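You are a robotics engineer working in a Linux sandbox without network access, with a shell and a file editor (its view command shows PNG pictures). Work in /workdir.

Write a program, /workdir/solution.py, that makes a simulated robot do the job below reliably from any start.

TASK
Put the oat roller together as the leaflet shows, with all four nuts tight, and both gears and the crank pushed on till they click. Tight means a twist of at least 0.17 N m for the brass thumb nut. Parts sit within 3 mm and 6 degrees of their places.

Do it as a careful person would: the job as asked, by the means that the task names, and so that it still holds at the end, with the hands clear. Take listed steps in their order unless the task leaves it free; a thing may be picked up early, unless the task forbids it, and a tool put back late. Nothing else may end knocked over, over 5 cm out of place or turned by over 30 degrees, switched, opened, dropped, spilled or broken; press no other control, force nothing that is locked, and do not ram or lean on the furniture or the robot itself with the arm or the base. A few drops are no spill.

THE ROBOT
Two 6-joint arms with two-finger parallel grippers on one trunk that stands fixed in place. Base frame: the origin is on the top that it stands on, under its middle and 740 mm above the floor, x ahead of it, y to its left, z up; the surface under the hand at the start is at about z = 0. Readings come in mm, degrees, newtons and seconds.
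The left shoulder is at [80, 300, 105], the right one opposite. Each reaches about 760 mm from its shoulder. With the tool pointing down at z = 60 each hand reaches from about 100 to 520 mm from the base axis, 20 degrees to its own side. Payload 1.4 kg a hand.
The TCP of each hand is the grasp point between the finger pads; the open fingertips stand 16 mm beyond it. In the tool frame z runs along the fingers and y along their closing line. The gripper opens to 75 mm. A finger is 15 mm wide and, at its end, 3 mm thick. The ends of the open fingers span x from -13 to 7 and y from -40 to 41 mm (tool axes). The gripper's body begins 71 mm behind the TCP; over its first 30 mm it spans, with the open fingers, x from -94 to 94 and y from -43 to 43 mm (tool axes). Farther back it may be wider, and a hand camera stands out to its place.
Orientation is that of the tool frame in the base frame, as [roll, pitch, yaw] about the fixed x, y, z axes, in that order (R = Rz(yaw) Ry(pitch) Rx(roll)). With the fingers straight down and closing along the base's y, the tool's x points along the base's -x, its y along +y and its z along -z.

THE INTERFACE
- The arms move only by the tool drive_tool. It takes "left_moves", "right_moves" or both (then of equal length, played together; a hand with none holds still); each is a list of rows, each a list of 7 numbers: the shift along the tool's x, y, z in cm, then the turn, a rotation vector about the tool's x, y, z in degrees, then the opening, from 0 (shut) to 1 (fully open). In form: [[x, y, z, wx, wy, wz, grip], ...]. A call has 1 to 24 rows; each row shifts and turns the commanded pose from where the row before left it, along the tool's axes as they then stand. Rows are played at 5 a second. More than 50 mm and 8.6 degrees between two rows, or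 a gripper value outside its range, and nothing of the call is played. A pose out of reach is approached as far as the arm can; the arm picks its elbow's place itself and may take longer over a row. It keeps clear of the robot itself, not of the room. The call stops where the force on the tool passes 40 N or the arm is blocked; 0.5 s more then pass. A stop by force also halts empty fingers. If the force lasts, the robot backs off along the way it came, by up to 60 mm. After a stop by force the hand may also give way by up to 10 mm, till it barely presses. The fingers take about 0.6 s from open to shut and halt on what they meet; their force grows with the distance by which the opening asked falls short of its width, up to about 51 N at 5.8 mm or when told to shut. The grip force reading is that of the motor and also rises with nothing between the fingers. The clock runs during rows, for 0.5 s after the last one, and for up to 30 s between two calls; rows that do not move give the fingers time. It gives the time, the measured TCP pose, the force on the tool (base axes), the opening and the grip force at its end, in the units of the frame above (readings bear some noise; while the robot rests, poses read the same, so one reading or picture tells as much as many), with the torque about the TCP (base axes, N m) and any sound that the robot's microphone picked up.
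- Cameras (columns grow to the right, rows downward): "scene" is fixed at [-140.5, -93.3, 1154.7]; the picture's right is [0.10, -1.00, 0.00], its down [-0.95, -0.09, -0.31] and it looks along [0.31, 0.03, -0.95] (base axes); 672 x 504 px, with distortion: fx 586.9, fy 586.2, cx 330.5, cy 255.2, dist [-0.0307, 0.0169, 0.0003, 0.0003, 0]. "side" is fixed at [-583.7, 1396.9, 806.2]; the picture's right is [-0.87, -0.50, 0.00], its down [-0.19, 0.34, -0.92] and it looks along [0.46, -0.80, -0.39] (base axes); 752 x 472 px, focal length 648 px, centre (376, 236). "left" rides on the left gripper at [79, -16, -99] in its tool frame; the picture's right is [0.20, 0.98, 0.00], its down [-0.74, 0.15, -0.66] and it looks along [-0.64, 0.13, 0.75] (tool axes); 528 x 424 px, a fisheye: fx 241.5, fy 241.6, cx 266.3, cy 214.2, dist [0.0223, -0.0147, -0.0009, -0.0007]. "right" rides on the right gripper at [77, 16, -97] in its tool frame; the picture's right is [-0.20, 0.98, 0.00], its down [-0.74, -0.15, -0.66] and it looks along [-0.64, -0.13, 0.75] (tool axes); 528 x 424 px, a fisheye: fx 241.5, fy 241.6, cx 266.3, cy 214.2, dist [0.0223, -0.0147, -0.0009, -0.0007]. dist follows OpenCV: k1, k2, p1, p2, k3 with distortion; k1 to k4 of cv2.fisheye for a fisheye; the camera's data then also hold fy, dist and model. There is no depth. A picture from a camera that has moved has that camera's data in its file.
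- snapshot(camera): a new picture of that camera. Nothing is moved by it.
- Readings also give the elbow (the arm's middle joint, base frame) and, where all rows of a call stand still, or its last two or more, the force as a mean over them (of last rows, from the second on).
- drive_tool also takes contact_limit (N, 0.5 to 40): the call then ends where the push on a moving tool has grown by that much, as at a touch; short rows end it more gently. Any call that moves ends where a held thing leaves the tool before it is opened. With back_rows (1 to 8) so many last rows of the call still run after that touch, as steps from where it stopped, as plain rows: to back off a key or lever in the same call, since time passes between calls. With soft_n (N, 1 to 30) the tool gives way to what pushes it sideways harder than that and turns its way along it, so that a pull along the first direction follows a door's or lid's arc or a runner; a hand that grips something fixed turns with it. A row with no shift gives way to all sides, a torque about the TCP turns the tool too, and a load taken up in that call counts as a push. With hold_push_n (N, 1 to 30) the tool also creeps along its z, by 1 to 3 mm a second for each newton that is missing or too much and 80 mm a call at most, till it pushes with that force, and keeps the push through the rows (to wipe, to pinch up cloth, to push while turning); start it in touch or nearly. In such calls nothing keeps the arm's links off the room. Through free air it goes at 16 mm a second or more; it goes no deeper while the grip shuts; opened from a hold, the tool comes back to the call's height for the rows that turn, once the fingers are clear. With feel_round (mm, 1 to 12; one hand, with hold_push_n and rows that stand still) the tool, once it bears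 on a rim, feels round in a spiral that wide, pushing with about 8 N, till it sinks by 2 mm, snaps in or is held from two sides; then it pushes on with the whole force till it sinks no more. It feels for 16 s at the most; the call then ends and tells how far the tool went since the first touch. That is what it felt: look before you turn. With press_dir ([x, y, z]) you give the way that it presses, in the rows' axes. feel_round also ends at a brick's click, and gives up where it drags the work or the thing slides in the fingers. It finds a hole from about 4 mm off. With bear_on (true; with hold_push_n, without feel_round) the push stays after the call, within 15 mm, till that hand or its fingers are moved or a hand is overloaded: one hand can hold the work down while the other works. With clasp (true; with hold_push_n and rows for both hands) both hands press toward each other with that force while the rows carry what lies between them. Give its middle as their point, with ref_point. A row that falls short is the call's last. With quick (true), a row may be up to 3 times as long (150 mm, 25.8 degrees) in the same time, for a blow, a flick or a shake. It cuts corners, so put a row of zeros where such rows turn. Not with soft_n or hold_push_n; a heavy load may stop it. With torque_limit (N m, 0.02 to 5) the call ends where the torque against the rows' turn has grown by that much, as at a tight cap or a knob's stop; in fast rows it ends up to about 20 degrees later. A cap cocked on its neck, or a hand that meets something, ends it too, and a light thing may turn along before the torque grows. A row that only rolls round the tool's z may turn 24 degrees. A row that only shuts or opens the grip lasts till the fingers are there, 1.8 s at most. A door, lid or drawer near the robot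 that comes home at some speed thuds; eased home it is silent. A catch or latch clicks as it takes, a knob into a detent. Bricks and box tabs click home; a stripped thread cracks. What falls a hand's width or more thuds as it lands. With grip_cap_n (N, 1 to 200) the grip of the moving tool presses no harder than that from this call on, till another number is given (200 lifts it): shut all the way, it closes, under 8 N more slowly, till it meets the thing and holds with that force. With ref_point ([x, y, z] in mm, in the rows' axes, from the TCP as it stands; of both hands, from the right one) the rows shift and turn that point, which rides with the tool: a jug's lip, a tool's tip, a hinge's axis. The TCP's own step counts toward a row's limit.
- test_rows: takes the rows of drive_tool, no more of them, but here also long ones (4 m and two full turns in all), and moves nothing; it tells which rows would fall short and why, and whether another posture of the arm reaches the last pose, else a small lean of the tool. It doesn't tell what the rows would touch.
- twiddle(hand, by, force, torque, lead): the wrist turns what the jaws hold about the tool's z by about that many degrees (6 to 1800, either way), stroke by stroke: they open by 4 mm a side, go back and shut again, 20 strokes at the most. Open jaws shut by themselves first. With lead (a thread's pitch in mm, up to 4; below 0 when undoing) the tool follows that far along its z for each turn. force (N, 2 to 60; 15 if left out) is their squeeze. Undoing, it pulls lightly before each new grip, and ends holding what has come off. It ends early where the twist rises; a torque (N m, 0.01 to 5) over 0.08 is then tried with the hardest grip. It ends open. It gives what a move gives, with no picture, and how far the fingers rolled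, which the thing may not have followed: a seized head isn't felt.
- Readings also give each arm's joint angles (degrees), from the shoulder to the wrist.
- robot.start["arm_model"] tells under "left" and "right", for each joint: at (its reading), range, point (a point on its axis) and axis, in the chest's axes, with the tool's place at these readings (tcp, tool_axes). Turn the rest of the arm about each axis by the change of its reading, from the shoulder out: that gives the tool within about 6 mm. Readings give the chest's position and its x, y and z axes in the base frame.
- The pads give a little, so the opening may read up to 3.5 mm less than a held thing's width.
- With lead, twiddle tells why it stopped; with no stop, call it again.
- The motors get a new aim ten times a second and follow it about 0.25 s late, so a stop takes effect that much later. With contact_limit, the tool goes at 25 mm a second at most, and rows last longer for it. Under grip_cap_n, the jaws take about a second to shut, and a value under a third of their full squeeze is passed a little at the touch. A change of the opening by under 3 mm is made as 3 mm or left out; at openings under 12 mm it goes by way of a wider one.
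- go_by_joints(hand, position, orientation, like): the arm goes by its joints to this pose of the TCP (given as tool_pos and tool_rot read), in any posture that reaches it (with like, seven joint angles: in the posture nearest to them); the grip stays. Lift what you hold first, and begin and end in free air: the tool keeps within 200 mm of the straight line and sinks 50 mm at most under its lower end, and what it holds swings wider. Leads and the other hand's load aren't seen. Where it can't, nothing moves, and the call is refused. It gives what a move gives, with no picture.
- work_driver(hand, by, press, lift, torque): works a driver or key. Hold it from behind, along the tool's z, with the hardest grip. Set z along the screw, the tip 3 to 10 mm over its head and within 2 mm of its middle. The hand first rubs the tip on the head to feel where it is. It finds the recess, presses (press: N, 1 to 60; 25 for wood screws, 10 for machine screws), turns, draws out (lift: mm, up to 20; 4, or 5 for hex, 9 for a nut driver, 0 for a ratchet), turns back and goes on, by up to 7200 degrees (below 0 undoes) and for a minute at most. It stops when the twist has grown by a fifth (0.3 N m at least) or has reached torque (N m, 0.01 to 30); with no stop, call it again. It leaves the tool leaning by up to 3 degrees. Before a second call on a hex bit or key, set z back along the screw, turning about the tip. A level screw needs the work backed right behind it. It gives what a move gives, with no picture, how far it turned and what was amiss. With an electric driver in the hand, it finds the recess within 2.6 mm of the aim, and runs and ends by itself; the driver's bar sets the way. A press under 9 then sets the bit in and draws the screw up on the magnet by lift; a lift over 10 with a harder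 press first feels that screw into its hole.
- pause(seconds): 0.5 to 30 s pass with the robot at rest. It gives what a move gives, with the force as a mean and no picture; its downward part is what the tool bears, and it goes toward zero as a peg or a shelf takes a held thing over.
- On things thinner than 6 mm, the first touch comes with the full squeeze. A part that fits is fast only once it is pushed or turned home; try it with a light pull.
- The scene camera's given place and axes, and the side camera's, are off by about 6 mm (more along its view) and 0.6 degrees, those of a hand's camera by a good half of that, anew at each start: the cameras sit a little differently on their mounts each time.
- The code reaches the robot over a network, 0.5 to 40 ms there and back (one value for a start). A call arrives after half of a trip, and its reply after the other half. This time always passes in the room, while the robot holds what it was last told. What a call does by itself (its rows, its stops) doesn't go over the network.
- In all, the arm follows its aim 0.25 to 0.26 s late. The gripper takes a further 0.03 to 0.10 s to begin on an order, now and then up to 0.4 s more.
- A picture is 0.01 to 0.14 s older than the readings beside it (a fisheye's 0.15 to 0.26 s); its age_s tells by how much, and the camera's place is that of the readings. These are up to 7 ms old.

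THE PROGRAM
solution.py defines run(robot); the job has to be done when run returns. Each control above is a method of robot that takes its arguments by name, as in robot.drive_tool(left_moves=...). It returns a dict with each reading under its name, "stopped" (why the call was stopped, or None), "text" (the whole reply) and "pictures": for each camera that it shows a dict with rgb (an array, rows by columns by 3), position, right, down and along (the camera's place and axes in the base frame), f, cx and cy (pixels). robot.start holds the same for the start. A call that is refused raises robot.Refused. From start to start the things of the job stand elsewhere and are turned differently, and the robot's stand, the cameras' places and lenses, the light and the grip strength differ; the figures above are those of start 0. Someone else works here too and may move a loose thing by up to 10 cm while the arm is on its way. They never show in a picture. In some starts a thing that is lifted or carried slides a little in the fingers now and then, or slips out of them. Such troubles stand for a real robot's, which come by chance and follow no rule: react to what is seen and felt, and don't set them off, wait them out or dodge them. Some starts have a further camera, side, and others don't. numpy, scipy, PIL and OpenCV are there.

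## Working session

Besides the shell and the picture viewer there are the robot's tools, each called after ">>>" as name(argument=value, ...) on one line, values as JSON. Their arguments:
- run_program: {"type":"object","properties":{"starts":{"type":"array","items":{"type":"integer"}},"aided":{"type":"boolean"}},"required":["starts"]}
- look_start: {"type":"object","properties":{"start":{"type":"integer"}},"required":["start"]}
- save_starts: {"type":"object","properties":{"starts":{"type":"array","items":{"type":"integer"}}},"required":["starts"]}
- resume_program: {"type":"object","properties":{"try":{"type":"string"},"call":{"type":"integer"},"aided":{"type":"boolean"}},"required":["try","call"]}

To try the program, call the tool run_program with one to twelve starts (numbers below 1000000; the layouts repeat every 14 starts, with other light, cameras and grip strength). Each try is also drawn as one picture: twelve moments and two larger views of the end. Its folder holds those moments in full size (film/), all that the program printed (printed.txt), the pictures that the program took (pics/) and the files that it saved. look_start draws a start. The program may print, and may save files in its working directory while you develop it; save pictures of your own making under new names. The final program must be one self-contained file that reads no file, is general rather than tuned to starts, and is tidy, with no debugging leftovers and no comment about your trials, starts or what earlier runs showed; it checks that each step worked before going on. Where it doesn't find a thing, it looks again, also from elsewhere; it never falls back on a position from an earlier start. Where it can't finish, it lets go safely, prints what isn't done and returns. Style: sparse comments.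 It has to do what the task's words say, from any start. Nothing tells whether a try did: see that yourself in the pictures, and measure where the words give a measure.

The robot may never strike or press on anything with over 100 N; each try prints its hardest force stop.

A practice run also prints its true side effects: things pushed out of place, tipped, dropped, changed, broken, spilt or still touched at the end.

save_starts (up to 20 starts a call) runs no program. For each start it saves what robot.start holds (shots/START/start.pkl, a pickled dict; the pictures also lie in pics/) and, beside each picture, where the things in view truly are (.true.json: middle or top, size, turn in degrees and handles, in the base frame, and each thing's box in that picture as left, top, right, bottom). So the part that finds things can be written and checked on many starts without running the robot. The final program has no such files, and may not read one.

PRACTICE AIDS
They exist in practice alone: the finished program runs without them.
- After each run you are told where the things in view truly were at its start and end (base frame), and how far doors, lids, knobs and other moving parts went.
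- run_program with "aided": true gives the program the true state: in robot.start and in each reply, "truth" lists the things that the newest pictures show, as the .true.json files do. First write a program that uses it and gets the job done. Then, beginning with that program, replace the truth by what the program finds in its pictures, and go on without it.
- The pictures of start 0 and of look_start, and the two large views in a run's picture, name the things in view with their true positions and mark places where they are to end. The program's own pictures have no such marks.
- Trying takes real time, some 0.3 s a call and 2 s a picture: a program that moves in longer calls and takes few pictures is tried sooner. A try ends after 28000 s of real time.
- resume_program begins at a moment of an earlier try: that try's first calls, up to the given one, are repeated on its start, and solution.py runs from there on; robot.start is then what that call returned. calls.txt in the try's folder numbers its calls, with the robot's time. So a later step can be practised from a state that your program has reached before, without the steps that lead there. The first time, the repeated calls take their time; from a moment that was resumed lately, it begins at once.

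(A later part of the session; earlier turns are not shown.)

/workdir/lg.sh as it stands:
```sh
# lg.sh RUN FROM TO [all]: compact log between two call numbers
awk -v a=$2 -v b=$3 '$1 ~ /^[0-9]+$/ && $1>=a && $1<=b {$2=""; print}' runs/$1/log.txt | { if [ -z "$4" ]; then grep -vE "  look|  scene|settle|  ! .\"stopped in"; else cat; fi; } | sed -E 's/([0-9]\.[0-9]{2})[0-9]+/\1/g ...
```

```bash
cd /workdir; W=190 sh lg.sh 025_start44 663 800 | grep -vE "inspect" | uniq | head -70; echo; W=190 sh lg.sh 025_start69 8 40 all | cut -c1-200| head -40
```

```text
663  TRUTH base [362. -90.] -170 nut[-39.2 42.5 119. ]157 nut[-39.8 -41.7 119. ]-39 nut[ 38.9 41.9 119. ]-72
663  STEP OK nut clock 1218.8
663  CHECKPOINT white call 663
664  FETCH white gear [4.1] [2.3, 2.4, 2.9]
664  PICK white gear right [ 97. -526. -0.] tool z [-0.22 -0.13 -0.97] x [-0.84 -0.48 0.26] centre [0. 0. 9.] cost 0.37 4.07 6
674  closed 33.7 for 35 rel [ 0.1 -0. -0.1 0.3 -0.3 -0.7]
676  in hand [-0.1 2.6 -0.1 0.5 -0. -0.1] 0.50 F [ 0.13 -0.11 -1.64] [0.02 0. 0. ]
676  CARRY white gear 3.2 tool z [ 0.91 0.33 -0.26]
679  in hand [-1.1 0.5 -1.2 -2.2 -0.6 3.2] 0.56 F [ 0.22 0.85 -0.18] [ 0.01 -0.02 -0.05]
679  CARRY white gear 4.1 tool z [ 0.93 0.27 -0.25]
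681  in hand [-1.1 0.5 -1.2 -2.8 -0.7 4.1] 0.61 F [-0.28 -0.8 -0.78] [0.03 0.02 0. ]
683  in hand [-1.1 0.5 -1.2 -3.3 -0.8 4.8] 0.58 F [-1.61 -0.32 -0.73] [ 0.04 0.02 -0.04]
690  bite [0. 0.] left 7.3 of 12 F [-1.31 -0.5 2.44] [-0.03 0.03 0. ] off [-0.4 0.5 0.2 -1.9 -2.1 7.3]  CONTACT
693  in hand [-1.2 0.6 -1.2 -3.5 -0.9 5.4] 0.60 F [ 1.63 1.92 -1.95] [0. 0. 0.02]
700  bite [1.2 0. ] left 8.4 of 12 F [-1.45 -0.32 5.57] [-0.06 0.06 0.02] off [-0.3 1.4 0.2 -1.9 -2.9 8.4]  CONTACT
703  in hand [-1.3 0.7 -1.4 -3.6 -0.9 5.7] 0.60 F [-0.06 -0.86 -0.55] [0. 0.05 0.06]
710  bite [-1.2 0. ] left 8.3 of 12 F [0.4 3.33 2.12] [-0.03 0.01 0. ] off [-0.4 0.8 0.2 -2.5 -2.1 8.3]  CONTACT
713  in hand [-1.5 0.8 -1.6 -3.6 -0.9 6. ] 0.57 F [ 1.7 2.03 -1.87] [-0.05 -0.02 0.01]
720  bite [0. 0.] left 8.6 of 12 F [-0.58 0.08 4.65] [-0.1 0.04 0.02] off [-0.5 1. 0.2 -2.2 -2.5 8.6]  CONTACT
723  in hand [-1.5 0.8 -1.6 -3.6 -0.9 6.2] 0.57 F [ 2. 1.95 -0.78] [-0.02 0.04 0.01]
730  bite [0. 1.] left 8.5 of 12 F [-1.79 1.2 3.5 ] [-0.05 0.04 -0.01] off [-0.7 1.2 0.4 -2.3 -2.5 8.5]  CONTACT
733  in hand [-1.5 1. -1.6 -3.7 -1. 6.2] 0.56 F [ 2.61 2.02 -0.58] [0. 0.01 0.03]
740  bite [ 0. -1.] left 8.5 of 12 F [-2.75 -0.9 3.59] [-0.04 0. 0. ] off [-0.4 0.8 -0.1 -1.5 -3.1 8.5]  CONTACT
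743  in hand [-1.5 1.1 -1.6 -3.8 -1. 6.4] 0.56 F [ 1.21 0. -2.72] [ 0.07 -0.01 0.01]
750  bite [2.4 0. ] left 8.9 of 12 F [-4.37 -2.65 8.56] [-0.06 0.03 0.02] off [-0.4 1.4 0.5 -1.4 -3.2 8.9]  CONTACT
753  in hand [-1.5 1.1 -1.6 -3.9 -1. 6.5] 0.54 F [ 0.03 -0.99 0.63] [-0.05 0.08 0.03]
760  bite [-2.4 0. ] left 8.2 of 12 F [-2.35 1.65 1.9 ] [-0.01 -0.02 -0.03] off [-0.5 0.2 0.1 -2.8 -2. 8.2]  CONTACT
763  in hand [-1.5 1.4 -1.6 -3.9 -1. 6.6] 0.58 F [ 0.51 0.95 -3.39] [ 0.06 0.01 -0.07]
770  bite [1.4 1.2] left 9.0 of 12 F [-0.46 -1.38 3.62] [-0.01 0.08 0. ] off [-0.5 1. 0.9 -2.6 -2.5 9. ]  CONTACT
773  in hand [-1.5 1.2 -1.6 -3.9 -1. 6.7] 0.57 F [ 2.12 1.4 -0.3 ] [-0.05 0.03 0.01]
780  bite [-1.4 -1.2] left 8.8 of 12 F [-0.8 0.28 2.84] [ 0.04 0. -0.02] off [-0.2 0.3 0.7 -2.3 -2.8 8.8]  CONTACT
783  in hand [-1.5 1.3 -1.6 -4. -1. 6.8] 0.56 F [ 1.09 -0.1 -0.97] [-0.05 0.04 0.02]
790  bite [ 1.4 -1.2] left 8.6 of 12 F [-0.24 1.95 2.71] [-0.02 0.06 0. ] off [-0.5 0.9 0.4 -1.6 -3.2 8.6]  CONTACT
793  in hand [-1.5 1.4 -1.6 -4. -1. 6.9] 0.55 F [-0.11 -1.4 -1.24] [-0.01 0.03 0.03]
800  bite [-1.4 1.2] left 8.6 of 12 F [-0.53 1.74 3.45] [-0.07 0.05 -0.04] off [-0.6 0.3 0.6 -2.7 -2.3 8.6]  CONTACT

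9  look left pic9 [0.7 0.3] bas83 fra81 box83 bar87 nut88 F89
12  look right pic12 [9.9 2. ] bas80 lid84 hop61 fra87 fra84 box83 bar90 whi95 bra78 nut85 nut93 nut82 nut82 F77
14  look right pic14 [8.9 0.6] bas81 fra88 fra73 box82 bar87 nut79 nut84 F95
16  look right pic16 [1.1 0.4] bas87 lid92 hop70 fra88 fra89 box86 cra75 whi85 bra92 nut83 nut89 F95
16  find base [503. -58.] 46 0.31 leaflet [416. 237.] 46 1.00 lid [ 748. -274.] 0 1.00 hopper [ 691. -109.] 39 1.00 frame [119. -10.] -48 0.47 frame [271. -76.] -117 0.66 cradle [ 464. -292.
16  STEP OK survey clock 48.0
17  scene bas88 lid92 hop77 fra88 fra93 cra73 flu78 bla74 box91 cra73 bar79 bar76 whi100 bra94 nut90 nut85 nut79 nut83
17  ROUTE 13.6 [107, 26, 80, 26] from [503.37 -58.61 46.16] to [345.71 64.8 204.27] 7.9 7.8 ['box']
17  HINDRANCE black roller [345.71 64.8 204.27] [1.6 1.6 1.7]
17  HINDRANCE box [345.71 64.8 204.27] [1.3 1.4 1.5]
17  HINDRANCE white gear [345.71 64.8 204.27] [1.7 1.8 1.9]
17  HINDRANCE brass gear [345.71 64.8 204.27] [2. 2.4 2.6]
17  HINDRANCE crank [345.71 64.8 204.27] [3.4 3.7 4.3]
17  RELAY box [394. 46. 20.] 13 0 [212. 235.]
17  PICK box left [388. 39. -0.] tool z [ 0. 0. -1.] x [-0.62 -0.79 -0. ] centre [ 0. -70.5 22. ] cost 0.0 1.22 6
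20  look left pic20 [1.7 0.4] bas70 box6 nut88 F84
20  TROUBLE Trouble('the box is not where it was')
22  scene bas88 lid92 hop76 fra88 fra87 cra71 flu74 bla73 cra73 bar82 bar76 whi100 bra93 nut-- nut84 nut75 nut85
22  TRUTH differs ['box [334. -24.]']
22  GONE box True None [394. 46. 20.]
23  scene bas89 lid91 hop77 fra89 fra87 cra71 flu76 bla75 cra72 bar83 bar74 whi100 bra93 nut-- nut86 nut75 nut84
23  TRUTH differs ['box [334. -24.]']
23  find box [341. -23.] -39 0.28
25  look left pic25 [2. 0.2] bas81 hop68 fra88 fra81 cra71 flu80 bla65 bar92 whi59 bra97 nut92 nut89 nut89 F82
25  find box [340. -23.] 139 0.38
25  ROUTE 13.6 [107, 26, 80, 26] from [503.44 -58.72 46.07] to [345.99 64.95 204.17] 7.9 7.8 ['box']
25  RELAY box [346. -15. 20.] 15 0 [212. 235.]
25  PICK box right [340. -23. 0.] tool z [ 0.41 0.49 -0.77] x [-0.49 -0.59 -0.64] centre [-26.8 0. 35.5] cost 1.13 1.58 6
28  look right pic28 [4.2 0.2] bas70 hop79 fra80 cra81 box48 bra85 nut96 F62
30  look right pic30 [1. 0.2] bas71 lid75 hop79 fra80 bra86 nut88 F30
30  TROUBLE Trouble('the box is not where it was')
32  scene bas87 lid92 hop77 fra88 fra89 cra74 flu79 bla74 cra71 bar90 bar74 whi100 bra95 nut84 nut83 nut-- nut--
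32  GONE box True None [344. -20. 20.]
33  scene bas88 lid91 hop78 fra88 fra90 cra74 flu77 bla74 cra72 bar89 bar74 whi100 bra93 nut83 nut84 nut-- nut--
33  find box [338. -27.] 142 0.56
35  look right pic35 [2.1 0.5] bas80 hop71 fra82 fra78 nut89 nut81 nut95 F26
35  find box [340. -23.] 140 0.54
35  ROUTE 13.6 [107, 26, 80, 26] from [503.47 -58.79 46.1 ] to [345.93 64.79 204.21] 7.9 7.8 ['box']
35  RELAY box [346. -15. 20.] 15 0 [212. 235.]
35  PICK box left [340. -23. 0.] tool z [ 0. 0. -1.] x [-0.63 -0.77 0. ] centre [ 0. -74.5 23. ] cost 0.5 1.53 6
```

```bash
cd /workdir; cat src/e_world.py
```

```text
# ---------------------------------------------------------------- what is known: one Kalman filter for arms, cameras and things

def spread(turn_deg, shift_mm):
    return np.r_[np.radians(np.broadcast_to(turn_deg, 3)), np.broadcast_to(shift_mm, 3)].astype(float)


class Thing:
    """A rigid thing; rel is its pose on its parent (a hand, another thing, or the table if None)."""

    def __init__(self, world, kind):
        self.kind, self.shape = kind, shape_of(kind)
        self.at = world.add(np.ones(6))
        self.rel, self.parent = np.eye(4), None
        self.lost, self.match, self.shown, self.sure = True, None, 1.0, 1.0
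        self.stood, self.seat, self.turned, self.clicked, self.done = None, None, 0.0, False, False

    @property
    def pose(self):
        return self.rel if self.parent is None else self.parent.pose @ self.rel

    @property
    def middle(self):
        return apply(self.pose, self.shape.middle)

    def jacobian(self, size):
        J = np.zeros((6, size)) if self.parent is None else adjoint(inv(self.rel)) @ self.parent.jacobian(size)
        J[:, self.at] += np.eye(6)
        return J

    def save(self):
        return self.rel

    def correct(self, saved, dx):
        self.rel = nudge(saved, dx[self.at])


class Track:
    """The edges of one shape that a picture should show."""

    def __init__(self, view, shape, Z, blockers, thing=None):
        self.view, self.thing, self.shape = view, thing, shape
        eye = inv(Z)[:3, 3]
        P = self.shape.edges(eye)
        Pc = apply(Z, P)
        shown = np.flatnonzero(view.inside(Pc, view.lens.project(Pc)))
        for shape, B, swell in [(self.shape, Z, -0.25)] + blockers:
            if len(shown):
                I = inv(B)
                shown = shown[~shape.hides(I[:3, 3], apply(I, Pc[shown]), swell)]
        self.shown = shown
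        self.slop = np.zeros(6)
        if len(shown):
            self.lay(Z)

    def lay(self, Z):
        self.Z = Z
        self.P = self.shape.edges(inv(Z)[:3, 3])[self.shown]
        self.uv, self.n, g, length = self.view.trace(apply(Z, self.P), self.shape.along[self.shown] @ Z[:3, :3].T)
        g = g @ Z[:3, :3]
        self.J = np.c_[np.cross(self.P, g), g]
        self.share = np.minimum(length * self.shape.step / 3, 1)

    def measure(self, Z, reach):
        self.lay(Z)
        self.offset, self.strength = self.view.peaks(self.uv, self.n, reach)

    def normal_equations(self, change, blur):
        offset, w = associate(self.offset, self.strength, self.J @ change, blur)
        self.hit = w * (np.abs(offset - self.J @ change) < 1.0)
        w = w * self.share / (0.3 + 0.4 * blur * blur)
        return self.J.T @ (self.J * w[:, None]), self.J.T @ (w * offset)

    def model_error(self):
        """How far the pose that fits the edges best may be from the true one; toothed rims tell little of their distance."""
        A, sight = adjoint(shift(*self.shape.middle)), np.r_[0, 0, 0, self.shape.middle - inv(self.Z)[:3, 3]]
        toothed = getattr(self.thing, 'kind', None) in ROUND
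        return A @ np.diag(spread(0.12, 0.15) ** 2) @ A.T + toothed * 0.03 ** 2 * np.outer(sight, sight)

    @property
    def quality(self):
        return float(np.minimum(self.hit * 1.6, 1) @ self.share / self.share.sum())

    def slide(self, limit, rng):
        """A sample of the edge points: pixels, doubled normal angles, and how the pixels move with the pose."""
        i = rng.permutation(len(self.P))[:limit]
        J = np.stack([self.view.lens.project(apply(nudge(self.Z, e), self.P[i])) - self.uv[i] for e in np.eye(6) * 1e-3], -1)
        n = self.n[i]
        return self.uv[i], np.c_[n[:, 0] ** 2 - n[:, 1] ** 2, 2 * n[:, 0] * n[:, 1]] * self.share[i, None], J * 1e3


class FingerTrack(Track):
    """The outline of the dark fingers against whatever lies behind them."""

    def __init__(self, view, hand, Z):
        self.view, self.thing, self.shape = view, hand, finger_shape(round(hand.opening, 1))
        self.shown, self.slop = np.arange(len(self.shape.point)), np.zeros(6)
        self.lay(Z)
        eye, d = inv(Z)[:3, 3], unit(self.J[:, 3:])
        a, b = (self.shape.hides(eye, eye + (self.P + k * d - eye) * 3, 0) for k in (0.7, -0.7))
        self.shown = np.flatnonzero((a != b) & (self.uv[:, 1] < 270))
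        self.outward = np.where(a, -1, 1)[self.shown, None, None]
        self.lay(Z)

    def measure(self, Z, reach):
        super().measure(Z, reach)
        n, grey = self.n[:, None], self.view.soft.mean(2)
        inner, outer = (lookup(grey, self.uv[:, None] + self.offset[..., None] * n + k * self.outward * n) for k in (-2, 2))
        self.strength = self.strength * (outer > 1.3 * inner)


def root(S):
    values, vectors = np.linalg.eigh(S)
    return vectors * np.sqrt(np.maximum(values, 0))


def search(parts, rng, count=3000, starts=5):
    """Of unit-normal draws g, the one that best lays edge pixels uv + J g on the edges seen: (score, g)."""
    def score(G, blur):
        total = sum(np.einsum('mni,ni->m', lookup(view.field(blur), uv + (G @ J.reshape(-1, size).T).reshape(len(G), -1, 2)), angle)
                    for view, uv, angle, J in parts)
        return total / weight - 0.003 * np.sum(G * G, 1)

    J = np.concatenate([p[3] for p in parts])
    size, weight = J.shape[2], sum(np.abs(p[2]).sum() for p in parts)
    metric = np.einsum('nij,nik->jk', J, J) / len(J)
    G = rng.normal(size=(count, size)) * 1.3
    G = G[np.argsort(-score(G, 2.5))[:200]]
    found = []
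    while len(G) and len(found) < starts:
        g = G[0]
        G = G[np.einsum('mj,jk,mk->m', G - g, metric, G - g) > 9]
        for pixels, blur in ((2.0, 2.5), (1.2, 1.2), (0.8, 1.2), (0.5, 1.2)):
            tries = g + rng.normal(size=(25 * size, size)) @ root(inv(metric / pixels ** 2 + 4 * np.eye(size))).T
            tries[0] = g
            scores = score(tries, blur)
            g = tries[scores.argmax()]
        found.append((scores.max(), g))
    return max(found, key=lambda f: f[0])


class World:
    def __init__(self):
        self.P = np.zeros((0, 0))
        self.hands, self.eyes = [], []
        self.things = [Thing(self, kind) for kind, count in COUNT.items() for _ in range(count)]
        self.rng = np.random.default_rng(1)

    def add(self, sd):
        start = len(self.P)
        self.P = block_diag(self.P, np.diag(np.square(sd)))
        return slice(start, len(self.P))

    def of(self, *kinds):
        return [t for t in self.things if t.kind in kinds]

    @property
    def known(self):
        return [t for t in self.things if not t.lost]

    def put(self, thing, rel, parent, sd, axes=None):
        """Sets a thing's pose anew; sd is along the axes of the pose `axes` (given in the thing's frame)."""
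        thing.rel, thing.parent, thing.lost = rel, parent, False
        self.P[thing.at, :] = self.P[:, thing.at] = 0
        self.loosen(thing, sd, axes)

    def loosen(self, thing, sd, axes=None):
        A = np.eye(6) if axes is None else adjoint(axes)
        self.P[thing.at, thing.at] += A @ np.diag(np.square(sd)) @ A.T

    def hand_over(self, thing, parent):
        """Lets a thing ride on another parent from now on."""
        J, T = thing.jacobian(len(self.P)), thing.pose
        thing.parent, thing.rel = parent, T if parent is None else inv(parent.pose) @ T
        if parent is not None:
            J = J - adjoint(inv(thing.rel)) @ parent.jacobian(len(self.P))
        self.P[thing.at, :] = J @ self.P
        self.P[:, thing.at] = self.P @ J.T

    def tie(self, thing, eye):
        """Takes in that a thing on the table was placed from one picture, and so shares that camera's error."""
        A, ray = np.zeros((6, 6)), apply(inv(eye.camera), thing.middle)
        for k, error in enumerate(np.eye(6) * 1e-4):
            C = nudge(eye.camera, error)
            way = C[:3, :3] @ ray
            spot = C[:3, 3] + way * (thing.middle[2] - C[2, 3]) / way[2]
            T = shift(*spot) @ rz(yaw_of(C @ inv(eye.camera))) @ shift(*-thing.middle) @ thing.pose
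            A[:, k] = twist_of(inv(thing.pose) @ T) * 1e4
        self.P[thing.at, :] += A @ self.P[eye.at, :]
        self.P[:, thing.at] += self.P[:, eye.at] @ A.T

    def keep(self):
        return [(x, x.save()) for x in self.things + self.eyes]

    def pin(self, thing, rel, sd, axes=None):
        """Takes in that a thing must be at rel on its parent, to within sd."""
        A = np.eye(6) if axes is None else adjoint(axes)
        S = self.P[thing.at, thing.at] + A @ np.diag(np.square(sd)) @ A.T
        gain = self.P[:, thing.at] @ inv(S)
        self.correct(self.keep(), gain @ twist_of(inv(thing.rel) @ rel))
        self.P -= gain @ S @ gain.T

    def put_on_table(self, thing, T, mm, deg):
        deg = 0.01 if thing.kind in ROUND and abs(T[2, 2]) > 0.9 else deg
        self.put(thing, T, None, spread((0.05, 0.05, deg), (mm, mm, 0.08)), pose(T[:3, :3].T, thing.shape.middle))

    def blockers(self, eye, skip):
        I = inv(eye.camera)
        out = [(t.shape, I @ t.pose, 0.6) for t in self.known if t is not skip]
        return out + [(hand_shape(round(h.opening)), I @ h.pose, 0.5 if h is eye else 12) for h in self.hands]

    def tracks(self, view, eye, things):
        I = inv(eye.camera)
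        out = []
        for t in things:
            if not t.lost and t.kind != 'leaflet' and np.linalg.norm(apply(I, t.middle)) < eye.sight:
                track = Track(view, t.shape, I @ t.pose, self.blockers(eye, t), t)
                if len(track.shown) > 10 and track.share.sum() > 8:
                    out.append(track)
        return out

    def linearise(self, eye, tracks):
        size, I = len(self.P), inv(eye.camera)
        Jc = eye.camera_jacobian(size)
        Zs = [I @ t.thing.pose for t in tracks]
        return Zs, np.vstack([t.thing.jacobian(size) - adjoint(inv(Z)) @ Jc for t, Z in zip(tracks, Zs)])

    def solve(self, eye, tracks, state, schedule):
        """Iterated update; state holds the saved estimate and the correction so far."""
        saved, dx = state
        R = block_diag(*[t.model_error() for t in tracks])
        for reach, blur in schedule:
            Zs, A = self.linearise(eye, tracks)
            S = A @ self.P @ A.T + R
            for t, Z in zip(tracks, Zs):
                t.measure(nudge(Z, t.slop), reach)
            y = y0 = A @ dx + np.concatenate([t.slop for t in tracks])
            for _ in range(3):
                H, b = zip(*[t.normal_equations(d, blur) for t, d in zip(tracks, (y - y0).reshape(-1, 6))])
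                H = block_diag(*H)
                gain = inv(np.eye(len(S)) + H @ S)
                u = gain @ (np.concatenate(b) + H @ y0)
                y = S @ u
            dx[:] = self.P @ A.T @ u
            for t, slop in zip(tracks, (R @ u).reshape(-1, 6)):
                t.slop = slop
            self.correct(saved, dx)
        B = self.P @ A.T
        return B @ gain @ H @ B.T

    def correct(self, saved, dx):
        for item, value in saved:
            item.correct(value, dx)

    def seek(self, view, eye, tracks, state, P):
        """A coarse search over what the covariance P leaves open; True if that was more than a pixel or two."""
        A = self.linearise(eye, tracks)[1]
        parts = [t.slide(max(25, 300 // len(tracks)), self.rng) for t in tracks]
        L = root(P)
        J = np.concatenate([p[2] @ a for p, a in zip(parts, np.split(A @ L, len(tracks)))])
        _, sizes, ways = np.linalg.svd(J.reshape(-1, len(L)) / np.sqrt(len(J)), full_matrices=False)
        if sizes[0] < 1.3:
            return False
        ways = ways[:6].T
        _, g = search([(view, np.vstack([p[0] for p in parts]), np.vstack([p[1] for p in parts]), J @ ways)], self.rng)
        state[1][:] += L @ ways @ g
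        self.correct(*state)
        return True

    def observe(self, eye, view, things=None, fingers=False):
        """Updates everything from one picture; each thing's match says how well it showed (None: not in view)."""
        things = self.things if things is None else things
        state = self.keep(), np.zeros(len(self.P))
        own = np.zeros(len(self.P), bool)
        for t in self.things:
            own[t.at] = True
        for t in things:
            t.match = None
        tracks = self.tracks(view, eye, things)
        fixed = [t for t in tracks if t.thing.parent is not eye]
        if fixed:
            P = self.P - self.P[:, own] @ np.linalg.solve(self.P[np.ix_(own, own)] + 1e-10 * np.eye(own.sum()), self.P[own])
            if self.seek(view, eye, fixed, state, P if eye.settled else self.P):
                tracks = self.tracks(view, eye, things)
        sought = False
        for t in tracks:
            at, P = t.thing.at, np.zeros_like(self.P)
            P[at, at] = self.P[at, at]
            if eye.settled or t.thing.parent is eye:
                sought |= self.seek(view, eye, [t], state, P)
        if sought:
            tracks = self.tracks(view, eye, things)
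        extra = [FingerTrack(view, eye, inv(eye.camera) @ eye.pose)] if fingers else []
        if not tracks + extra:
            return []
        wide = [(12, 6), (9, 4), (7, 3)] if not eye.settled else []
        self.solve(eye, tracks + extra, state, wide + [(5, 2), (4, 1.3), (3, 0.9)])
        for t in tracks:
            t.thing.match = t.quality
        good = [t for t in tracks if t.quality > 0.38] + [t for t in extra if t.quality > 0.5]
        if good:
            self.P -= self.solve(eye, good, state, [(3, 0.9), (3, 0.7)])
            self.P = (self.P + self.P.T) / 2
        else:
            self.correct(state[0], 0 * state[1])
        return tracks + extra

    def widen(self, eye, view, thing, spreads, axes):
        """Where a thing showed poorly, seeks it farther and farther off in the same picture."""
        for sd in spreads:
            match, saved, P = thing.match, self.keep(), self.P.copy()
            if match is None or match > 0.62:
                break
            self.loosen(thing, sd, axes)
            self.observe(eye, view, [thing])
            if (thing.match or 0) < max(match + 0.06, 0.47):
                thing.match, self.P = match, P
                self.correct(saved, np.zeros(len(P)))


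class FixedEye:
    sight, q = 3000.0, None

    def __init__(self, world, pic):
        self.camera, self.settled = camera_pose(pic), False
        self.at = world.add(spread(0.6, (5, 5, 12)))
        world.eyes.append(self)

    def camera_at(self, q):
        return self.camera

    def camera_jacobian(self, size):
        J = np.zeros((6, size))
        J[:, self.at] = np.eye(6)
        return J

    def save(self):
        return self.camera

    def correct(self, saved, dx):
        self.camera = nudge(saved, dx[self.at])


class ArmModel:
    """Where an arm truly is for given readings: the errors of its mount, its joints and its camera."""
    CAMERA, STAND, ZERO, SAG, GAIN, PLAY = (slice(6 * i, 6 * i + 6) for i in range(6))
    PLAY_SD = np.array([0.05, 0.05, 0.05, 0.1, 0.1, 0.1])
    MID, USUAL_TORQUES = np.array([0, 10, 100, 60, 90, 0]), np.array([0, 6, 5, 0.3, 0, 0])
    MASSES = ((1, (0, 0, 132), 12), (2, (-50, 0, 120), 10), (3, (-40, 0, 50), 4.5), (4, (0, 0, 30), 4), (5, (14, 0, 71), 6))

    def __init__(self, world, side):
        self.world, self.side, self.chain = world, side, Chain(side)
        self.mount = camera_mount(self.chain.sign)
        self.error = np.zeros(36)
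        self.at = world.add(np.r_[spread(0.3, (2, 2, 5)), spread((0.8, 0.8, 0.01), (8, 8, 4)), 1, 1, 1, 3, 3, 3,
                                  0, 0.08, 0.08, 0.5, 0.7, 0.7, np.full(6, 0.3), self.PLAY_SD])
        self.q = self.seen_at = self.MID
        self.opening, self.load, self.looks = 75.0, 0.0, 0
        world.hands.append(self)
        world.eyes.append(self)

    @property
    def settled(self):
        return self.looks > 1

    def torques(self, q):
        F = self.chain.frames(q)
        masses = [(k, apply(F[k], p), w) for k, p, w in self.MASSES + ((5, TCP_FROM_WRIST, self.load),)]
        out = []
        for j, a in enumerate(self.chain.axes(F)):
            m = sum(w * (p - F[j][..., :3, 3]) for k, p, w in masses if k >= j) / 1000
            out.append(m[..., 0] * a[..., 1] - m[..., 1] * a[..., 0])
        return np.stack(out, -1)

    def stand(self, e):
        foot = shift(*self.chain.foot[:2])
        return nudge(foot, e[self.STAND]) @ inv(foot)

    def joint_error(self, q, e, torques):
        return e[self.ZERO] + e[self.SAG] * torques + e[self.GAIN] * (q - self.MID) / 100 + e[self.PLAY]

    def links(self, q, exact=True):
        torques, stand = self.torques(q) if exact else self.USUAL_TORQUES, self.stand(self.error)
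        return [stand @ F for F in self.chain.frames(q + self.joint_error(q, self.error, torques))]

    def tool_at(self, q):
        return self.links(q)[-1] @ shift(*TCP_FROM_WRIST)

    def joints_for(self, T, exact=True):
        """The readings at which the tool is truly at T, and their least margin to a limit."""
        true, margin = self.chain.inverse(inv(self.stand(self.error)) @ T)
        q = true - self.joint_error(true, self.error, 0)
        q = true - self.joint_error(q, self.error, self.torques(q) if exact else self.USUAL_TORQUES)
        inner = np.minimum(q - Q_LOW, Q_HIGH - q).min(-1)
        return q, np.where(true[..., 2] < STRAIGHT + 0.01, margin, np.minimum(inner, np.minimum(q[..., 2], true[..., 2]) - STRAIGHT - 8))

    @property
    def pose(self):
        key = self.q.tobytes() + self.error.tobytes() + bytes([int(10 * self.load)])
        if self.__dict__.get('key') != key:
            self.key, self.tool, self.slopes = key, self.tool_at(self.q), None
        return self.tool

    @property
    def camera(self):
        return self.pose @ nudge(self.mount, self.error[self.CAMERA])

    def camera_at(self, q):
        return self.tool_at(q) @ nudge(self.mount, self.error[self.CAMERA])

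    @property
    def sight(self):
        return max(520.0, 1.7 * self.camera[2, 3])

    def jacobian(self, size):
        I = inv(self.pose)
        if self.slopes is None:
            torques = self.torques(self.q)
            true, stand = self.q + self.joint_error(self.q, self.error, torques), self.stand(self.error)
            D = I @ stand @ self.chain.forward(true + 1e-3 * np.eye(6))
            J = np.stack([D[:, 2, 1], D[:, 0, 2], D[:, 1, 0], *D[:, :3, 3].T]) * 1e3
            foot = adjoint(I @ stand @ shift(*self.chain.foot[:2]))
            self.slopes = np.hstack([np.zeros((6, 6)), foot, J, J * torques, J * (self.q - self.MID) / 100, J])
        out = np.zeros((6, size))
        out[:, self.at] = self.slopes
        return out

    def camera_jacobian(self, size):
        J = adjoint(inv(self.camera) @ self.pose) @ self.jacobian(size)
        J[:, self.at.start:self.at.start + 6] += np.eye(6)
        return J

    def forget_play(self, keep):
        at, P = slice(self.at.stop - 6, self.at.stop), self.world.P
        self.error[self.PLAY] *= keep
        P[at, :] *= keep
        P[:, at] *= keep
        P[at, at] += np.diag(self.PLAY_SD ** 2 * (1 - keep * keep))

    def save(self):
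        return self.error.copy()

    def correct(self, saved, dx):
        self.error = saved + dx[self.at]
```

```bash
cd /workdir; W=190 sh lg.sh 025_start44 800 850 all | uniq | head -50; cat src/j_move.py
```

```text
800  ! [" CONTACT
800  bite [-1.4 1.2] left 8.6 of 12 F [-0.53 1.74 3.45] [-0.07 0.05 -0.04] off [-0.6 0.3 0.6 -2.7 -2.3 8.6]  CONTACT
801  TROUBLE Trouble('the white gear does not go in')
803  look right pic803 [0.3 0.1] bas64 fra72 flu60 box96 bar72 whi55 nut91
803  in hand [-1.5 2.3 -1.7 -4.1 -1. 7. ] 0.57 F [1.46 0.76 0. ] [-0.02 -0.04 0.01]
803  TROUBLE Trouble('the white gear does not go in')
804  look right pic804 [0. 0.] bas62 fra71 flu57 box96 bar72 whi55 nut94
804  in hand [-1.7 2. -1.9 -4.2 -1. 7.1] 0.58 F [1.46 0.76 0. ] [-0.02 -0.04 0.01]
804  TROUBLE Trouble('the white gear does not go in')
805  look right pic805 [0. 0.] bas61 fra74 flu56 box95 bar74 whi54 nut86
805  in hand [-1.7 2.1 -1.9 -4.2 -1. 7.1] 0.55 F [1.46 0.76 0. ] [-0.02 -0.04 0.01]
808  scene bas92 lid92 hop72 fra-- fra64 cra79 flu84 bla79 box88 cra79 bar84 bar90 bra92 nut87 nut82 nut91 nut82
808  GONE white gear True None [ 277. -119. 99.]
809  scene bas91 lid92 hop72 fra-- fra63 cra79 flu85 bla78 box88 cra79 bar87 bar89 bra91 nut88 nut83 nut92 nut82
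809  find white gear --
812  look left pic812 [0.4 0.1] bas81 fra82 fra57 cra74 flu79 bla59 box68 bar89 bar89 nut92 nut84 nut90 F97
812  find white gear --
814  look left pic814 [0.3 0.1] bas80 fra80 fra52 cra75 flu64 bla55 box64 bar90 bar92 nut86 nut92 nut87 F97
814  find white gear --
816  look left pic816 [0.2 0.1] bas80 fra60 fra47 cra68 flu80 bla81 box76 bar79 bar82 nut80 nut82 nut88 nut82 F81
818  look left pic818 [0.7 0.2] bas69 fra40 cra68 box71 bar67 F82
820  look left pic820 [0.4 0.1] bas81 fra79 fra53 box77 F67
823  look right pic823 [0.1 0.2] bas83 fra64 fra40 flu70 bla54 box73 bar89 bar78 nut77 nut81 nut91 nut75 F59
825  look right pic825 [0.1 0.1] bas85 fra42 box72 F90
827  look right pic827 [0. 0.1] bas74 lid94 hop55 fra47 fra46 cra61 flu65 bla50 box61 bar81 bar75 nut59 nut70 nut72 nut77 F85
827  find white gear --
830  look left pic830 [1. 0.2] bas98 hop66 fra72 fra40 cra69 flu80 bla65 box63 bar82 bar85 nut83 nut82 nut85 nut86 F79
832  look left pic832 [0.7 0.1] bas82 fra74 fra70 flu88 bla87 box76 bar86 bar67 nut69 nut68 nut78 F91
835  look right pic835 [0.3 0.2] bas100 fra71 flu91 bla71 box62 bar94 bar79 nut38 nut79 F91
837  look right pic837 [0.4 0.1] bas60 hop67 fra77 fra75 flu57 bla65 box68 bar82 bar79 nut88 nut69 nut66 nut66 F74
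837  find white gear --
841  look left pic841 [0.8 0.3] bas79 fra75 fra37 flu78 bla79 box71 bar92 bar87 nut73 nut70 nut76 F85
843  look left pic843 [0. 0.] F73
847  look right pic847 [0.5 0.2] bas81 hop67 fra73 fra41 cra70 flu97 bla36 box62 bar81 bar61 nut72 nut70 nut79 F68
849  look right pic849 [0.2 0.1] lid90 hop71 cra79 cra70 bra77 F98
849  find white gear --
849  TROUBLE Trouble('not found: white gear')
850  scene bas93 lid92 hop71 fra-- fra65 cra-- flu86 bla79 box88 cra79 bar88 bar89 bra93 nut89 nut84 nut94 nut82
850  GONE white gear True None [ 277. -119. 99.]


# ---------------------------------------------------------------- rearranging things on the table

def floor_map(points, discs=()):
    """A function that tells how far places on the table are from some points, from discs (x, y, r) and from the trunk."""
    corner, free = np.array(EVERYWHERE[0]), np.ones((525, 350), np.uint8)
    cells = np.clip((points[:, :2] - corner) / 4 + 0.5, 0, (349, 524)).astype(int)
    free[cells[:, 1], cells[:, 0]] = 0
    for x, y, r in [(0, 0, 50), (-60, 0, 50), *discs]:
        cv2.circle(free, (round((x - corner[0]) / 4), round((y - corner[1]) / 4)), round(r / 4), 0, -1)
    distance = 4 * cv2.distanceTransform(free, cv2.DIST_L2, 5)
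    return lambda P: lookup(distance, (P[..., :2] - corner) / 4)


def beyond(value, low, high):
    return np.maximum(np.maximum(low - value, value - high), 0)


def reach_of(arm, P):
    return np.linalg.norm(P[..., :2] - arm.chain.foot[:2], axis=-1)


def finger_spots(thing, outward):
    """Where a fingertip may draw a thing in: hooked over its far top edge, or pressed on its top."""
    P = apply(thing.pose, thing.shape.skin[0])
    centre = P.mean(0)
    P = P[np.abs((P - centre) @ np.cross(UP, outward)) < 5]
    along, top = (P - centre) @ outward, P[:, 2].max()
    spots = [(along[P[:, 2] > top - 2.5].max() + 6, top - 1.6)]
    spots += [(s, P[np.abs(along - s) < 3, 2].max()) for s in (0, -8, -24, -40) if np.any(np.abs(along - s) < 3)]
    return [np.r_[(centre + s * outward)[:2], z] for s, z in spots]


class Mover(Hands):
    def pick_ways(self, thing, skip=()):
        return by_cost(way for arm in self.arms
                       for way in pick_choices(Room(arm, skip, alone=True), thing.kind, thing.pose, grips_of(thing.kind)).some(8))

    def place_ways(self, thing, places, skip=()):
        rooms = [Room(arm, (thing, *skip), alone=True) for arm in self.arms]
        return by_cost(way for room, place in product(rooms, places)
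                       for way in place_choices(room, thing.kind, place, grips_for(thing)).some(max(3, 8 // len(places))))

    def carry_ways(self, things, places, skip=(), extra=()):
        """Ways to take one of some like things straight to one of the places."""
        kind, ways = things[0].kind, []
        for arm in self.arms:
            room = Room(arm, skip, alone=True)
            ends = [place_choices(Room(arm, skip, extra, True), kind, place, grips_of(kind)) for place in places]
            for thing in things:
                first = pick_choices(room, kind, thing.pose, grips_of(kind))
                for k, second in enumerate(ends):
                    for way in cheapest(first, second):
                        way.thing, way.place = thing, k
                        ways.append(way)
        return by_cost(ways)

    def stops(self, thing, zone):
        """Clear places for a thing, within the part of the table that things stood on, and what each costs."""
        space = floor_map(Room(self.arms[0], (thing,), alone=True).points, [*self.reserved, *zone])
        spots = np.array(list(product(range(-20, 660, 24), range(-720, 721, 24), [0])), float)
        spots = spots[((spots[:, :2] @ self.table[:, :2].T + self.table[:, 2]).max(1) < -0.5 * thing.shape.radius) & (space(spots) > 20)]
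        spins = rz(np.arange(0, 1 if thing.kind in ROUND else 360 if thing.kind in ROLLERS else 360 / len(symmetries(thing.kind)), 20.0))
        lying = shift(z=15.5) if thing.kind in ROLLERS else thing.pose if thing.parent is None and thing.pose[2, 3] < 20 else thing.stood
        lying = moved(lying, -apply(lying, thing.shape.middle) * [1, 1, 0])
        stops = (moved(np.tile(np.eye(4), (len(spots), 1, 1)), spots)[:, None] @ spins @ lying).reshape(-1, 4, 4)
        room = (space(apply(stops, thing.shape.balls[:, :3])) - thing.shape.balls[:, 3]).min(1)
        stops, room = (x[room > (22 if thing.kind in ROLLERS else 10)] for x in (stops, room))
        awkward = [np.minimum(beyond(reach_of(arm, stops[:, :3, 3]), 230, 500) / 100, 1.5) for arm in self.arms]
        by_trunk = beyond(np.linalg.norm(stops[:, :2, 3] + (30, 0), axis=1), 200, np.inf) / 50
        return stops, 25 / np.minimum(room, 60) + np.min(awkward, 0) + 0.4 * np.max(awkward, 0) + by_trunk

    def best_stop(self, thing, givers, takers=(), zone=()):
        """A place where one of the giving ways can leave a thing for one of the taking ways: (giver, pose), or None."""
        kind, legs = thing.kind, [leg for leg in (givers, takers) if leg]
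        stops, cost = self.stops(thing, zone)
        poses = stops[:, None] @ symmetries(kind)[::3 if kind in ROUND else 36 if kind in ROLLERS else 1]

        def bound(way):
            G = poses @ way.grip.tool
            level = slant(G.reshape(-1, 1, 4, 4)).reshape(G.shape[:2])
            return (level + np.maximum(strain(way.arm, G), strain(way.arm, G @ shift(z=-42)))).min(1)

        def exact(leg, way, T):
            if leg is givers:
                return place_choices(rooms[way.arm], kind, Place(T), [way.grip]).exact(0)[0]
            return pick_choices(Room(way.arm, (thing,), [(thing.shape, T)], True), kind, T, [way.grip]).exact(0)[0]

        rooms = {arm: Room(arm, (thing,), alone=True) for arm in self.arms}
        tables, best = [np.array([way.cost + bound(way) for way in leg]) for leg in legs] if len(stops) else [], (np.inf, None)
        for tries in range(200 if tables else 0):
            total = cost + sum(table.min(0) for table in tables)
            s = total.argmin()
            if total[s] + 0.3 + tries / 20 >= best[0]:
                break
            near, found = np.linalg.norm(stops[:, :2, 3] - stops[s, :2, 3], axis=1) < 40, cost[s]
            chosen = [table[:, s].argmin() for table in tables]
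            for leg, table, i in zip(legs, tables, chosen):
                true = leg[i].cost + exact(leg, leg[i], stops[s])
                table[i, near] += np.clip(true - table[i, s], 0, 1.5)
                found += true
            cost[s] += 1
            if found < best[0]:
                best = found, (givers[chosen[0]], stops[s])
        return best[1]

    def relay(self, thing, givers, takers=(), zone=()):
        found = self.best_stop(thing, givers, takers, zone)
        log('RELAY', thing.kind, np.round(thing.middle), len(givers), len(takers), found and np.round(found[1][:2, 3]))  #D
        if found:
            self.pick(thing, found[0])
            self.set_down(found[0].arm, found[1])
        return bool(found)

    def put_aside(self, thing, zone=(), busy=()):
        if not self.relay(thing, self.lay_hold(thing, busy), (), zone):
            raise Trouble('there is no room for the %s' % thing.kind)

    def make_way(self, plan, busy):
        """Puts aside the loose thing that is most in the way of a plan; False if the plan fails even without them all."""
        others = [t for t in self.loose() if t not in busy]
        ways = plan(others) if others and len(busy) < 4 else []
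        if not ways:
            return False
        zone = ways[0].zone

        def distance(thing):
            balls = placed(thing.pose, thing.shape.balls)
            return (cdist(balls[:, :3], zone[:, :3]) - balls[:, 3:] - zone[:, 3]).min()

        blocker = min(others, key=distance)
        log('MAKE WAY', blocker.kind, distance(blocker), [t.kind for t in busy])  #D
        self.put_aside(blocker, zone[zone[:, 2] - zone[:, 3] < 2 * blocker.middle[2] + 10][:, [0, 1, 3]], busy)
        return True

    def lay_hold(self, thing, busy=()):
        """Ways to pick a thing up, once others are out of the way and it has been drawn within reach."""
        busy, failed = (*busy, thing), 0
        for _ in range(12):
            ways = self.pick_ways(thing)
            if ways:
                return ways
            if not self.make_way(lambda skip: self.pick_ways(thing, skip), busy):
                ways = self.draw_ways(thing)
                if ways:
                    failed += not self.draw(thing, ways[failed // 2 % len(ways)], min(5 + 2.5 * failed, 10))
                elif not self.make_way(lambda skip: self.draw_ways(thing, skip), busy):
                    break
        raise Trouble('the %s cannot be reached' % thing.kind)

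    def draw_ways(self, thing, skip=()):
        """For each spot of a far thing, the best way to draw it nearer with a fingertip."""
        arm = min(self.arms, key=lambda a: reach_of(a, thing.middle))
        room, balls = Room(arm, (thing, *skip), alone=True), placed(thing.pose, thing.shape.balls)
        space, radial = floor_map(room.points), unit((thing.middle - arm.chain.foot) * [1, 1, 0])
        skin, wanted = apply(thing.pose, thing.shape.skin[0][::3]), np.clip(reach_of(arm, thing.middle) - 615, 35, 70)
        found = {}
        for angle, length in product((0, 15, -15, 30, -30, 45, -45), (wanted, 30) if reach_of(arm, thing.middle) > 560 and thing.pose[2, 3] < 20 else ()):
            outward = apply(rz(angle), radial)
            steps = np.outer(np.linspace(0, -length, 5), outward)
            gaps = space(skin + steps[:, None]).min(1)
            if gaps[1:].min() < min(gaps[0], 8):
                continue
            for k, spot in enumerate(finger_spots(thing, outward)):
                own = k / 2 + (angle / 30) ** 2 + (wanted - length) / 25 + 10 / min(gaps[-1] + 3, 30)
                if k in found and found[k].cost < own + 1:
                    continue
                G = touches(spot, UP, radial, (-12, 0, 12), range(34, 76, 3), 13)
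                G = G[apply(G, hand_shape(13, arm.chain.sign).hull)[..., 2].min(-1) > 3]
                paths = np.stack([moved(G, 2.5 * UP), moved(G, 16 * UP), moved(G, 2.5 * UP + steps[-1])], 1)
                for way in Choices(room, [Grip(np.eye(4), spot, 0, own)], paths[None], (0,)).some(1) if len(G) else []:
                    way.step, way.swept = steps[-1], np.vstack([balls + [*step, 0] for step in steps])
                    found[k] = min(way, found.get(k, way), key=lambda w: w.cost)
        return by_cost(found.values())

    def draw(self, thing, way, force):
        """Draws a thing along the table with a fingertip; True if it followed."""
        arm, G = way.arm, moved(way.path[0], -2.5 * UP)
        point, start, offset = apply(inv(G), way.grip.centre), thing.middle, moved(G, -thing.middle)
        log('DRAW', thing.kind, np.round(thing.middle), round(reach_of(arm, thing.middle)), np.round(G[:3, :3].T, 2).tolist(), way.grip.centre - start, way.step, round(way.cost, 1), force)  #D
        self.go(arm, arm.joints_for(moved(G, 28 * UP + 40 * unit(way.step)))[0], 13)
        self.world.loosen(thing, spread((0, 0, thing.kind not in ROUND), (1, 1, 0)), flat_axes(thing))
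        self.sight(arm, thing)
        arm.line(moved(offset, thing.middle + 16 * UP + 12 * unit(way.step)))
        self.sight(arm, thing)
        G, start, push = moved(offset, thing.middle), thing.middle, (point, -force * UP)
        arm.line(moved(G, 5 * UP), 5)
        log('over', apply(arm.pose, point) - apply(G, point), arm.force, arm.q, arm.stopped)  #D
        arm.line(G, 3, trust=0, push=push)
        log('pressed', apply(arm.pose, point) - apply(G, point), arm.force, arm.stopped)  #D
        arm.line(moved(G, way.step), 8, trust=0, push=push)
        log('drawn', apply(arm.pose, point) - apply(G, point), arm.force, arm.stopped)  #D
        arm.line(moved(G, way.step + 25 * UP), 8, trust=0)
        view, T = View(arm.picture()), thing.pose
        for share in (0.9, 0.5, 0):
            self.world.put_on_table(thing, moved(T, share * way.step), 8, 10)
            arm.look(view)
            if (thing.match or 0) > 0.45:
                log('after', thing.middle - start, thing.match)  #D
                return np.linalg.norm(thing.middle - start) > 12
        self.refind(thing)
        return np.linalg.norm(thing.middle - start) > 12
```

```bash
cd /workdir; W=190 sh lg.sh 025_start45 112 130 all | uniq | head -24;  W=190 sh lg.sh 025_start69 852 1000 | grep -vE "inspect"| uniq | head -70
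```

```text
112  look right pic112 [0.9 0.2] bas73 hop69 fra79 cra70 flu81 bla70 bar86 bra97 nut91 F96
112  after [ 335.45 -205.14 -176.54] [ 339.55 -210.47 -177.37] 0.76 planned [ 322.89 -201.77 -174.45] stud [ 39. -42.] step [ 81.65 -87.94]
113  scene bas76 lid93 hop75 fra-- fra84 cra79 flu79 bla79 box79 cra75 bar88 bar95 whi84 bra-- nut84 nut73 nut76 nut89
113  TRUTH differs ['frame [ 190. -356.]', 'fluted roller [ 254. -522.]', 'black roller [ 312. -535.]', 'lid [ 600. -564.]', 'brass gear [ 102. -506.]', 'white gear [ 424. -619.]', 'crank [ 
113  ROUTE 9.1 [17] from [ 339.5 -210.51 -177.39] to [ 382.14 -102.09 -164.08] 8.1 5.8 []
113  HINDRANCE black roller [ 382.14 -102.09 -164.08] [1.7 1.7 1.9]
113  HINDRANCE box [ 382.14 -102.09 -164.08] [1.3 1.3 1.4]
113  HINDRANCE white gear [ 382.14 -102.09 -164.08] [2.7 3. 3.5]
113  HINDRANCE brass gear [ 382.14 -102.09 -164.08] [2.5 2.5 2.6]
113  HINDRANCE crank [ 382.14 -102.09 -164.08] [3.3 3.3 4.4]
113  PICK base right [ 340. -211. 0.] tool z [ 0.22 0.14 -0.97] x [-0.81 -0.52 -0.26] centre [-39. -42. 100.] cost 0.07 2.84 6
115  look right pic115 [0.2 0.1] bas77 lid90 box80 bar93 nut96 nut87 F91
117  look right pic117 [0.3 0.2] bas75 lid95 box92 bar93 nut91 nut93 F90
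120  settle [ 0.09 0.49 -0.92]
122  lift 5.7 [1.51 1.51 2.67] [ -2.51 -2.6 -18.25] [-0.17 -0.22 0.02] 0.4
123  ! [' the held thing left the tool; the commanded pose is now the measured one']
123  hauled 0.0 [22.44 21.67 17.63] [ 0.2 -0.7 -0.7] [ 0.02 0.03 -0.03] 8.4  the held thing left the tool; the commanded pose is now the measured one
127  look right pic127 [0.5 0.1] bas4 box73 bar93 nut89 nut91 F98
127  TROUBLE Trouble('the base is not where it was')
129  scene lid92 hop73 fra86 fra85 cra79 flu78 bla81 box79 cra74 bar92 bar95 whi83 bra98 nut91 nut74 nut-- nut85
129  TRUTH differs ['frame [ 190. -356.]', 'bar [131. 109.]', 'fluted roller [ 254. -522.]', 'black roller [ 312. -535.]', 'lid [ 600. -564.]', 'brass gear [ 102. -506.]', 'white gear [ 424.
129  GONE base True None [403. -80. 64.]
130  scene lid93 hop72 fra89 fra86 cra80 flu79 bla81 box79 cra73 bar93 bar95 whi84 bra98 nut93 nut77 nut-- nut87
130  TRUTH differs ['frame [ 190. -356.]', 'bar [131. 109.]', 'fluted roller [ 254. -522.]', 'black roller [ 312. -535.]', 'lid [ 600. -564.]', 'brass gear [ 102. -506.]', 'white gear [ 424.
857  MISFIT crank 0.63 [0.5 1. 0.2 2.9] [ 2.9 -0. 0.2 0.5 1. 0.3]
857  SWING 2.92
857  STEP OK hang clock 1632.2
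858  FETCH hopper [3.0] [1.0, 1.1, 1.1]
858  PICK hopper right [ 691. -109. -0.] tool z [ 0.63 0.52 -0.57] x [-0.44 -0.37 -0.82] centre [20. 44.5 71.5] cost 1.67 2.96 6
866  closed 3.4 for 3 rel [-0. -0.1 0.2 0. -0.2 -0.2]
868  in hand [ 2.9 -0.5 -4. 0.4 0.4 0.4] 0.63 F [-5.77 -2.13 -2.18] [0.05 0.01 0.03]
868  CARRY hopper 0.2 tool z [ 0.82 0.1 -0.56]
870  in hand [ 3.2 -0.5 -4.2 0.4 0.4 0.4] 0.68 F [2.31 4.36 0.91] [ 0.02 -0.02 0.03]
872  in hand [ 3.2 -0.5 -4.2 0.4 0.4 0.4] 0.69 F [ 0.65 1.25 -0.82] [0.04 0. 0.05]
879  bite [0. 0.] left 5.5 of 11 F [2.97 6.27 3.23] [0.06 0.01 0.02] off [-0.3 0.1 0.1 -0.7 -0.1 5.5] None
880  slide 0 F [3.4 5.4 0.5] [0.01 0.04 0.01] off [-0.3 0.1 0.2 -0.6 0.2 1.2]  CONTACT
883  MISFIT hopper 0.77 [0.5 1.4 0.2 0.2] [-0.1 -0.2 0.1 -1.3 0.5 0.5]
884  TRUTH base [383. 49.] -170 hop[ 0.2 1. 150. ]-180
884  STEP OK hopper clock 1667.7
885  FETCH lid [] [0.8, 0.8, 0.8]
885  DRAW lid [ 748. -272. 17.] 689 [[-0.15, 0.74, -0.65], [0.39, 0.65, 0.65], [0.91, -0.15, -0.39]] [18.37 0.73 14.91] [-69.94 -2.89 -0. ] 0.8 5.0
890  over [-0.23 -0. 5.93] [-4.82 -0.39 0.49] [ 2.8 58.16 61.04 -4.58 102.44 50.21] None
891  pressed [-2.6 -1.24 -4.22] [1.33 0.44 5.77] None
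892  drawn [-70.59 -3.32 -3.72] [4.57 0.14 3.56] None
894  after [-72.03 -2.95 0. ] 0.70
895  FETCH lid [2.3] [0.8, 0.8, 0.8]
895  PICK lid right [ 677. -275. 0.] tool z [ 0.63 0.38 -0.68] x [-0.58 -0.35 -0.73] centre [ 0. 0. 24.] cost 0.73 2.25 6
906  closed 24.6 for 25 rel [ 0.1 -0.1 -0. 0.4 0.6 -0.5]
908  in hand [ 0.1 0.1 0.1 0.3 -0.1 -1. ] 0.58 F [-1.22 -0.23 -1.94] [0.01 0. 0. ]
908  CARRY lid 0.2 tool z [ 0.56 0.47 -0.68]
910  in hand [ 0.3 0.1 0.2 0.2 0.1 -0.9] 0.67 F [2.41 2.37 0.98] [-0.03 0.02 0.07]
912  in hand [ 0.3 0.1 0.2 0.2 0.3 -1. ] 0.61 F [1.74 1.99 0.94] [-0.03 0.05 -0.01]
915  bite [0. 0.] left 5.1 of 6 F [-1.09 -0.92 1.41] [ 0.03 0.11 -0.01] off [ 1.1 -0.8 0.1 1.9 2.9 5.1] None
918  in hand [ 0.5 0.1 0.4 0. 0.5 -0.7] 0.51 F [-1.33 -1.39 -1.79] [ 0.07 -0.02 0. ]
924  bite [1.2 0. ] left 6.1 of 6 F [1.46 1.63 4.13] [-0.02 0.11 0. ] off [ 0.5 -0.7 0.1 3.9 2.6 6.1] None
927  in hand [ 0.4 0.1 0.1 0. 0.5 -0.8] 0.57 F [-0.05 0.16 -2.32] [ 0. -0.02 -0.03]
934  bite [-1.2 0. ] left 0.9 of 6 F [1.21 1.94 2.04] [-0.01 0. -0.01] off [-0.2 0.1 -0.2 -0.6 -0.9 0.9] None
935  slide 0 F [1.31 1.33 1.82] [-0.02 0.08 0. ] off [ 0. -0.1 -0.2 0.3 0.3 0.1] None
938  MISFIT lid 0.63 [0.6 1.6 0.2 0.8] [-0.2 0.1 -0.8 1.6 0.4 0.6]
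939  TRUTH base [383. 49.] -170 lid[ -2. 0.3 198. ]179
939  STEP OK lid clock 1746.2
940  END
```

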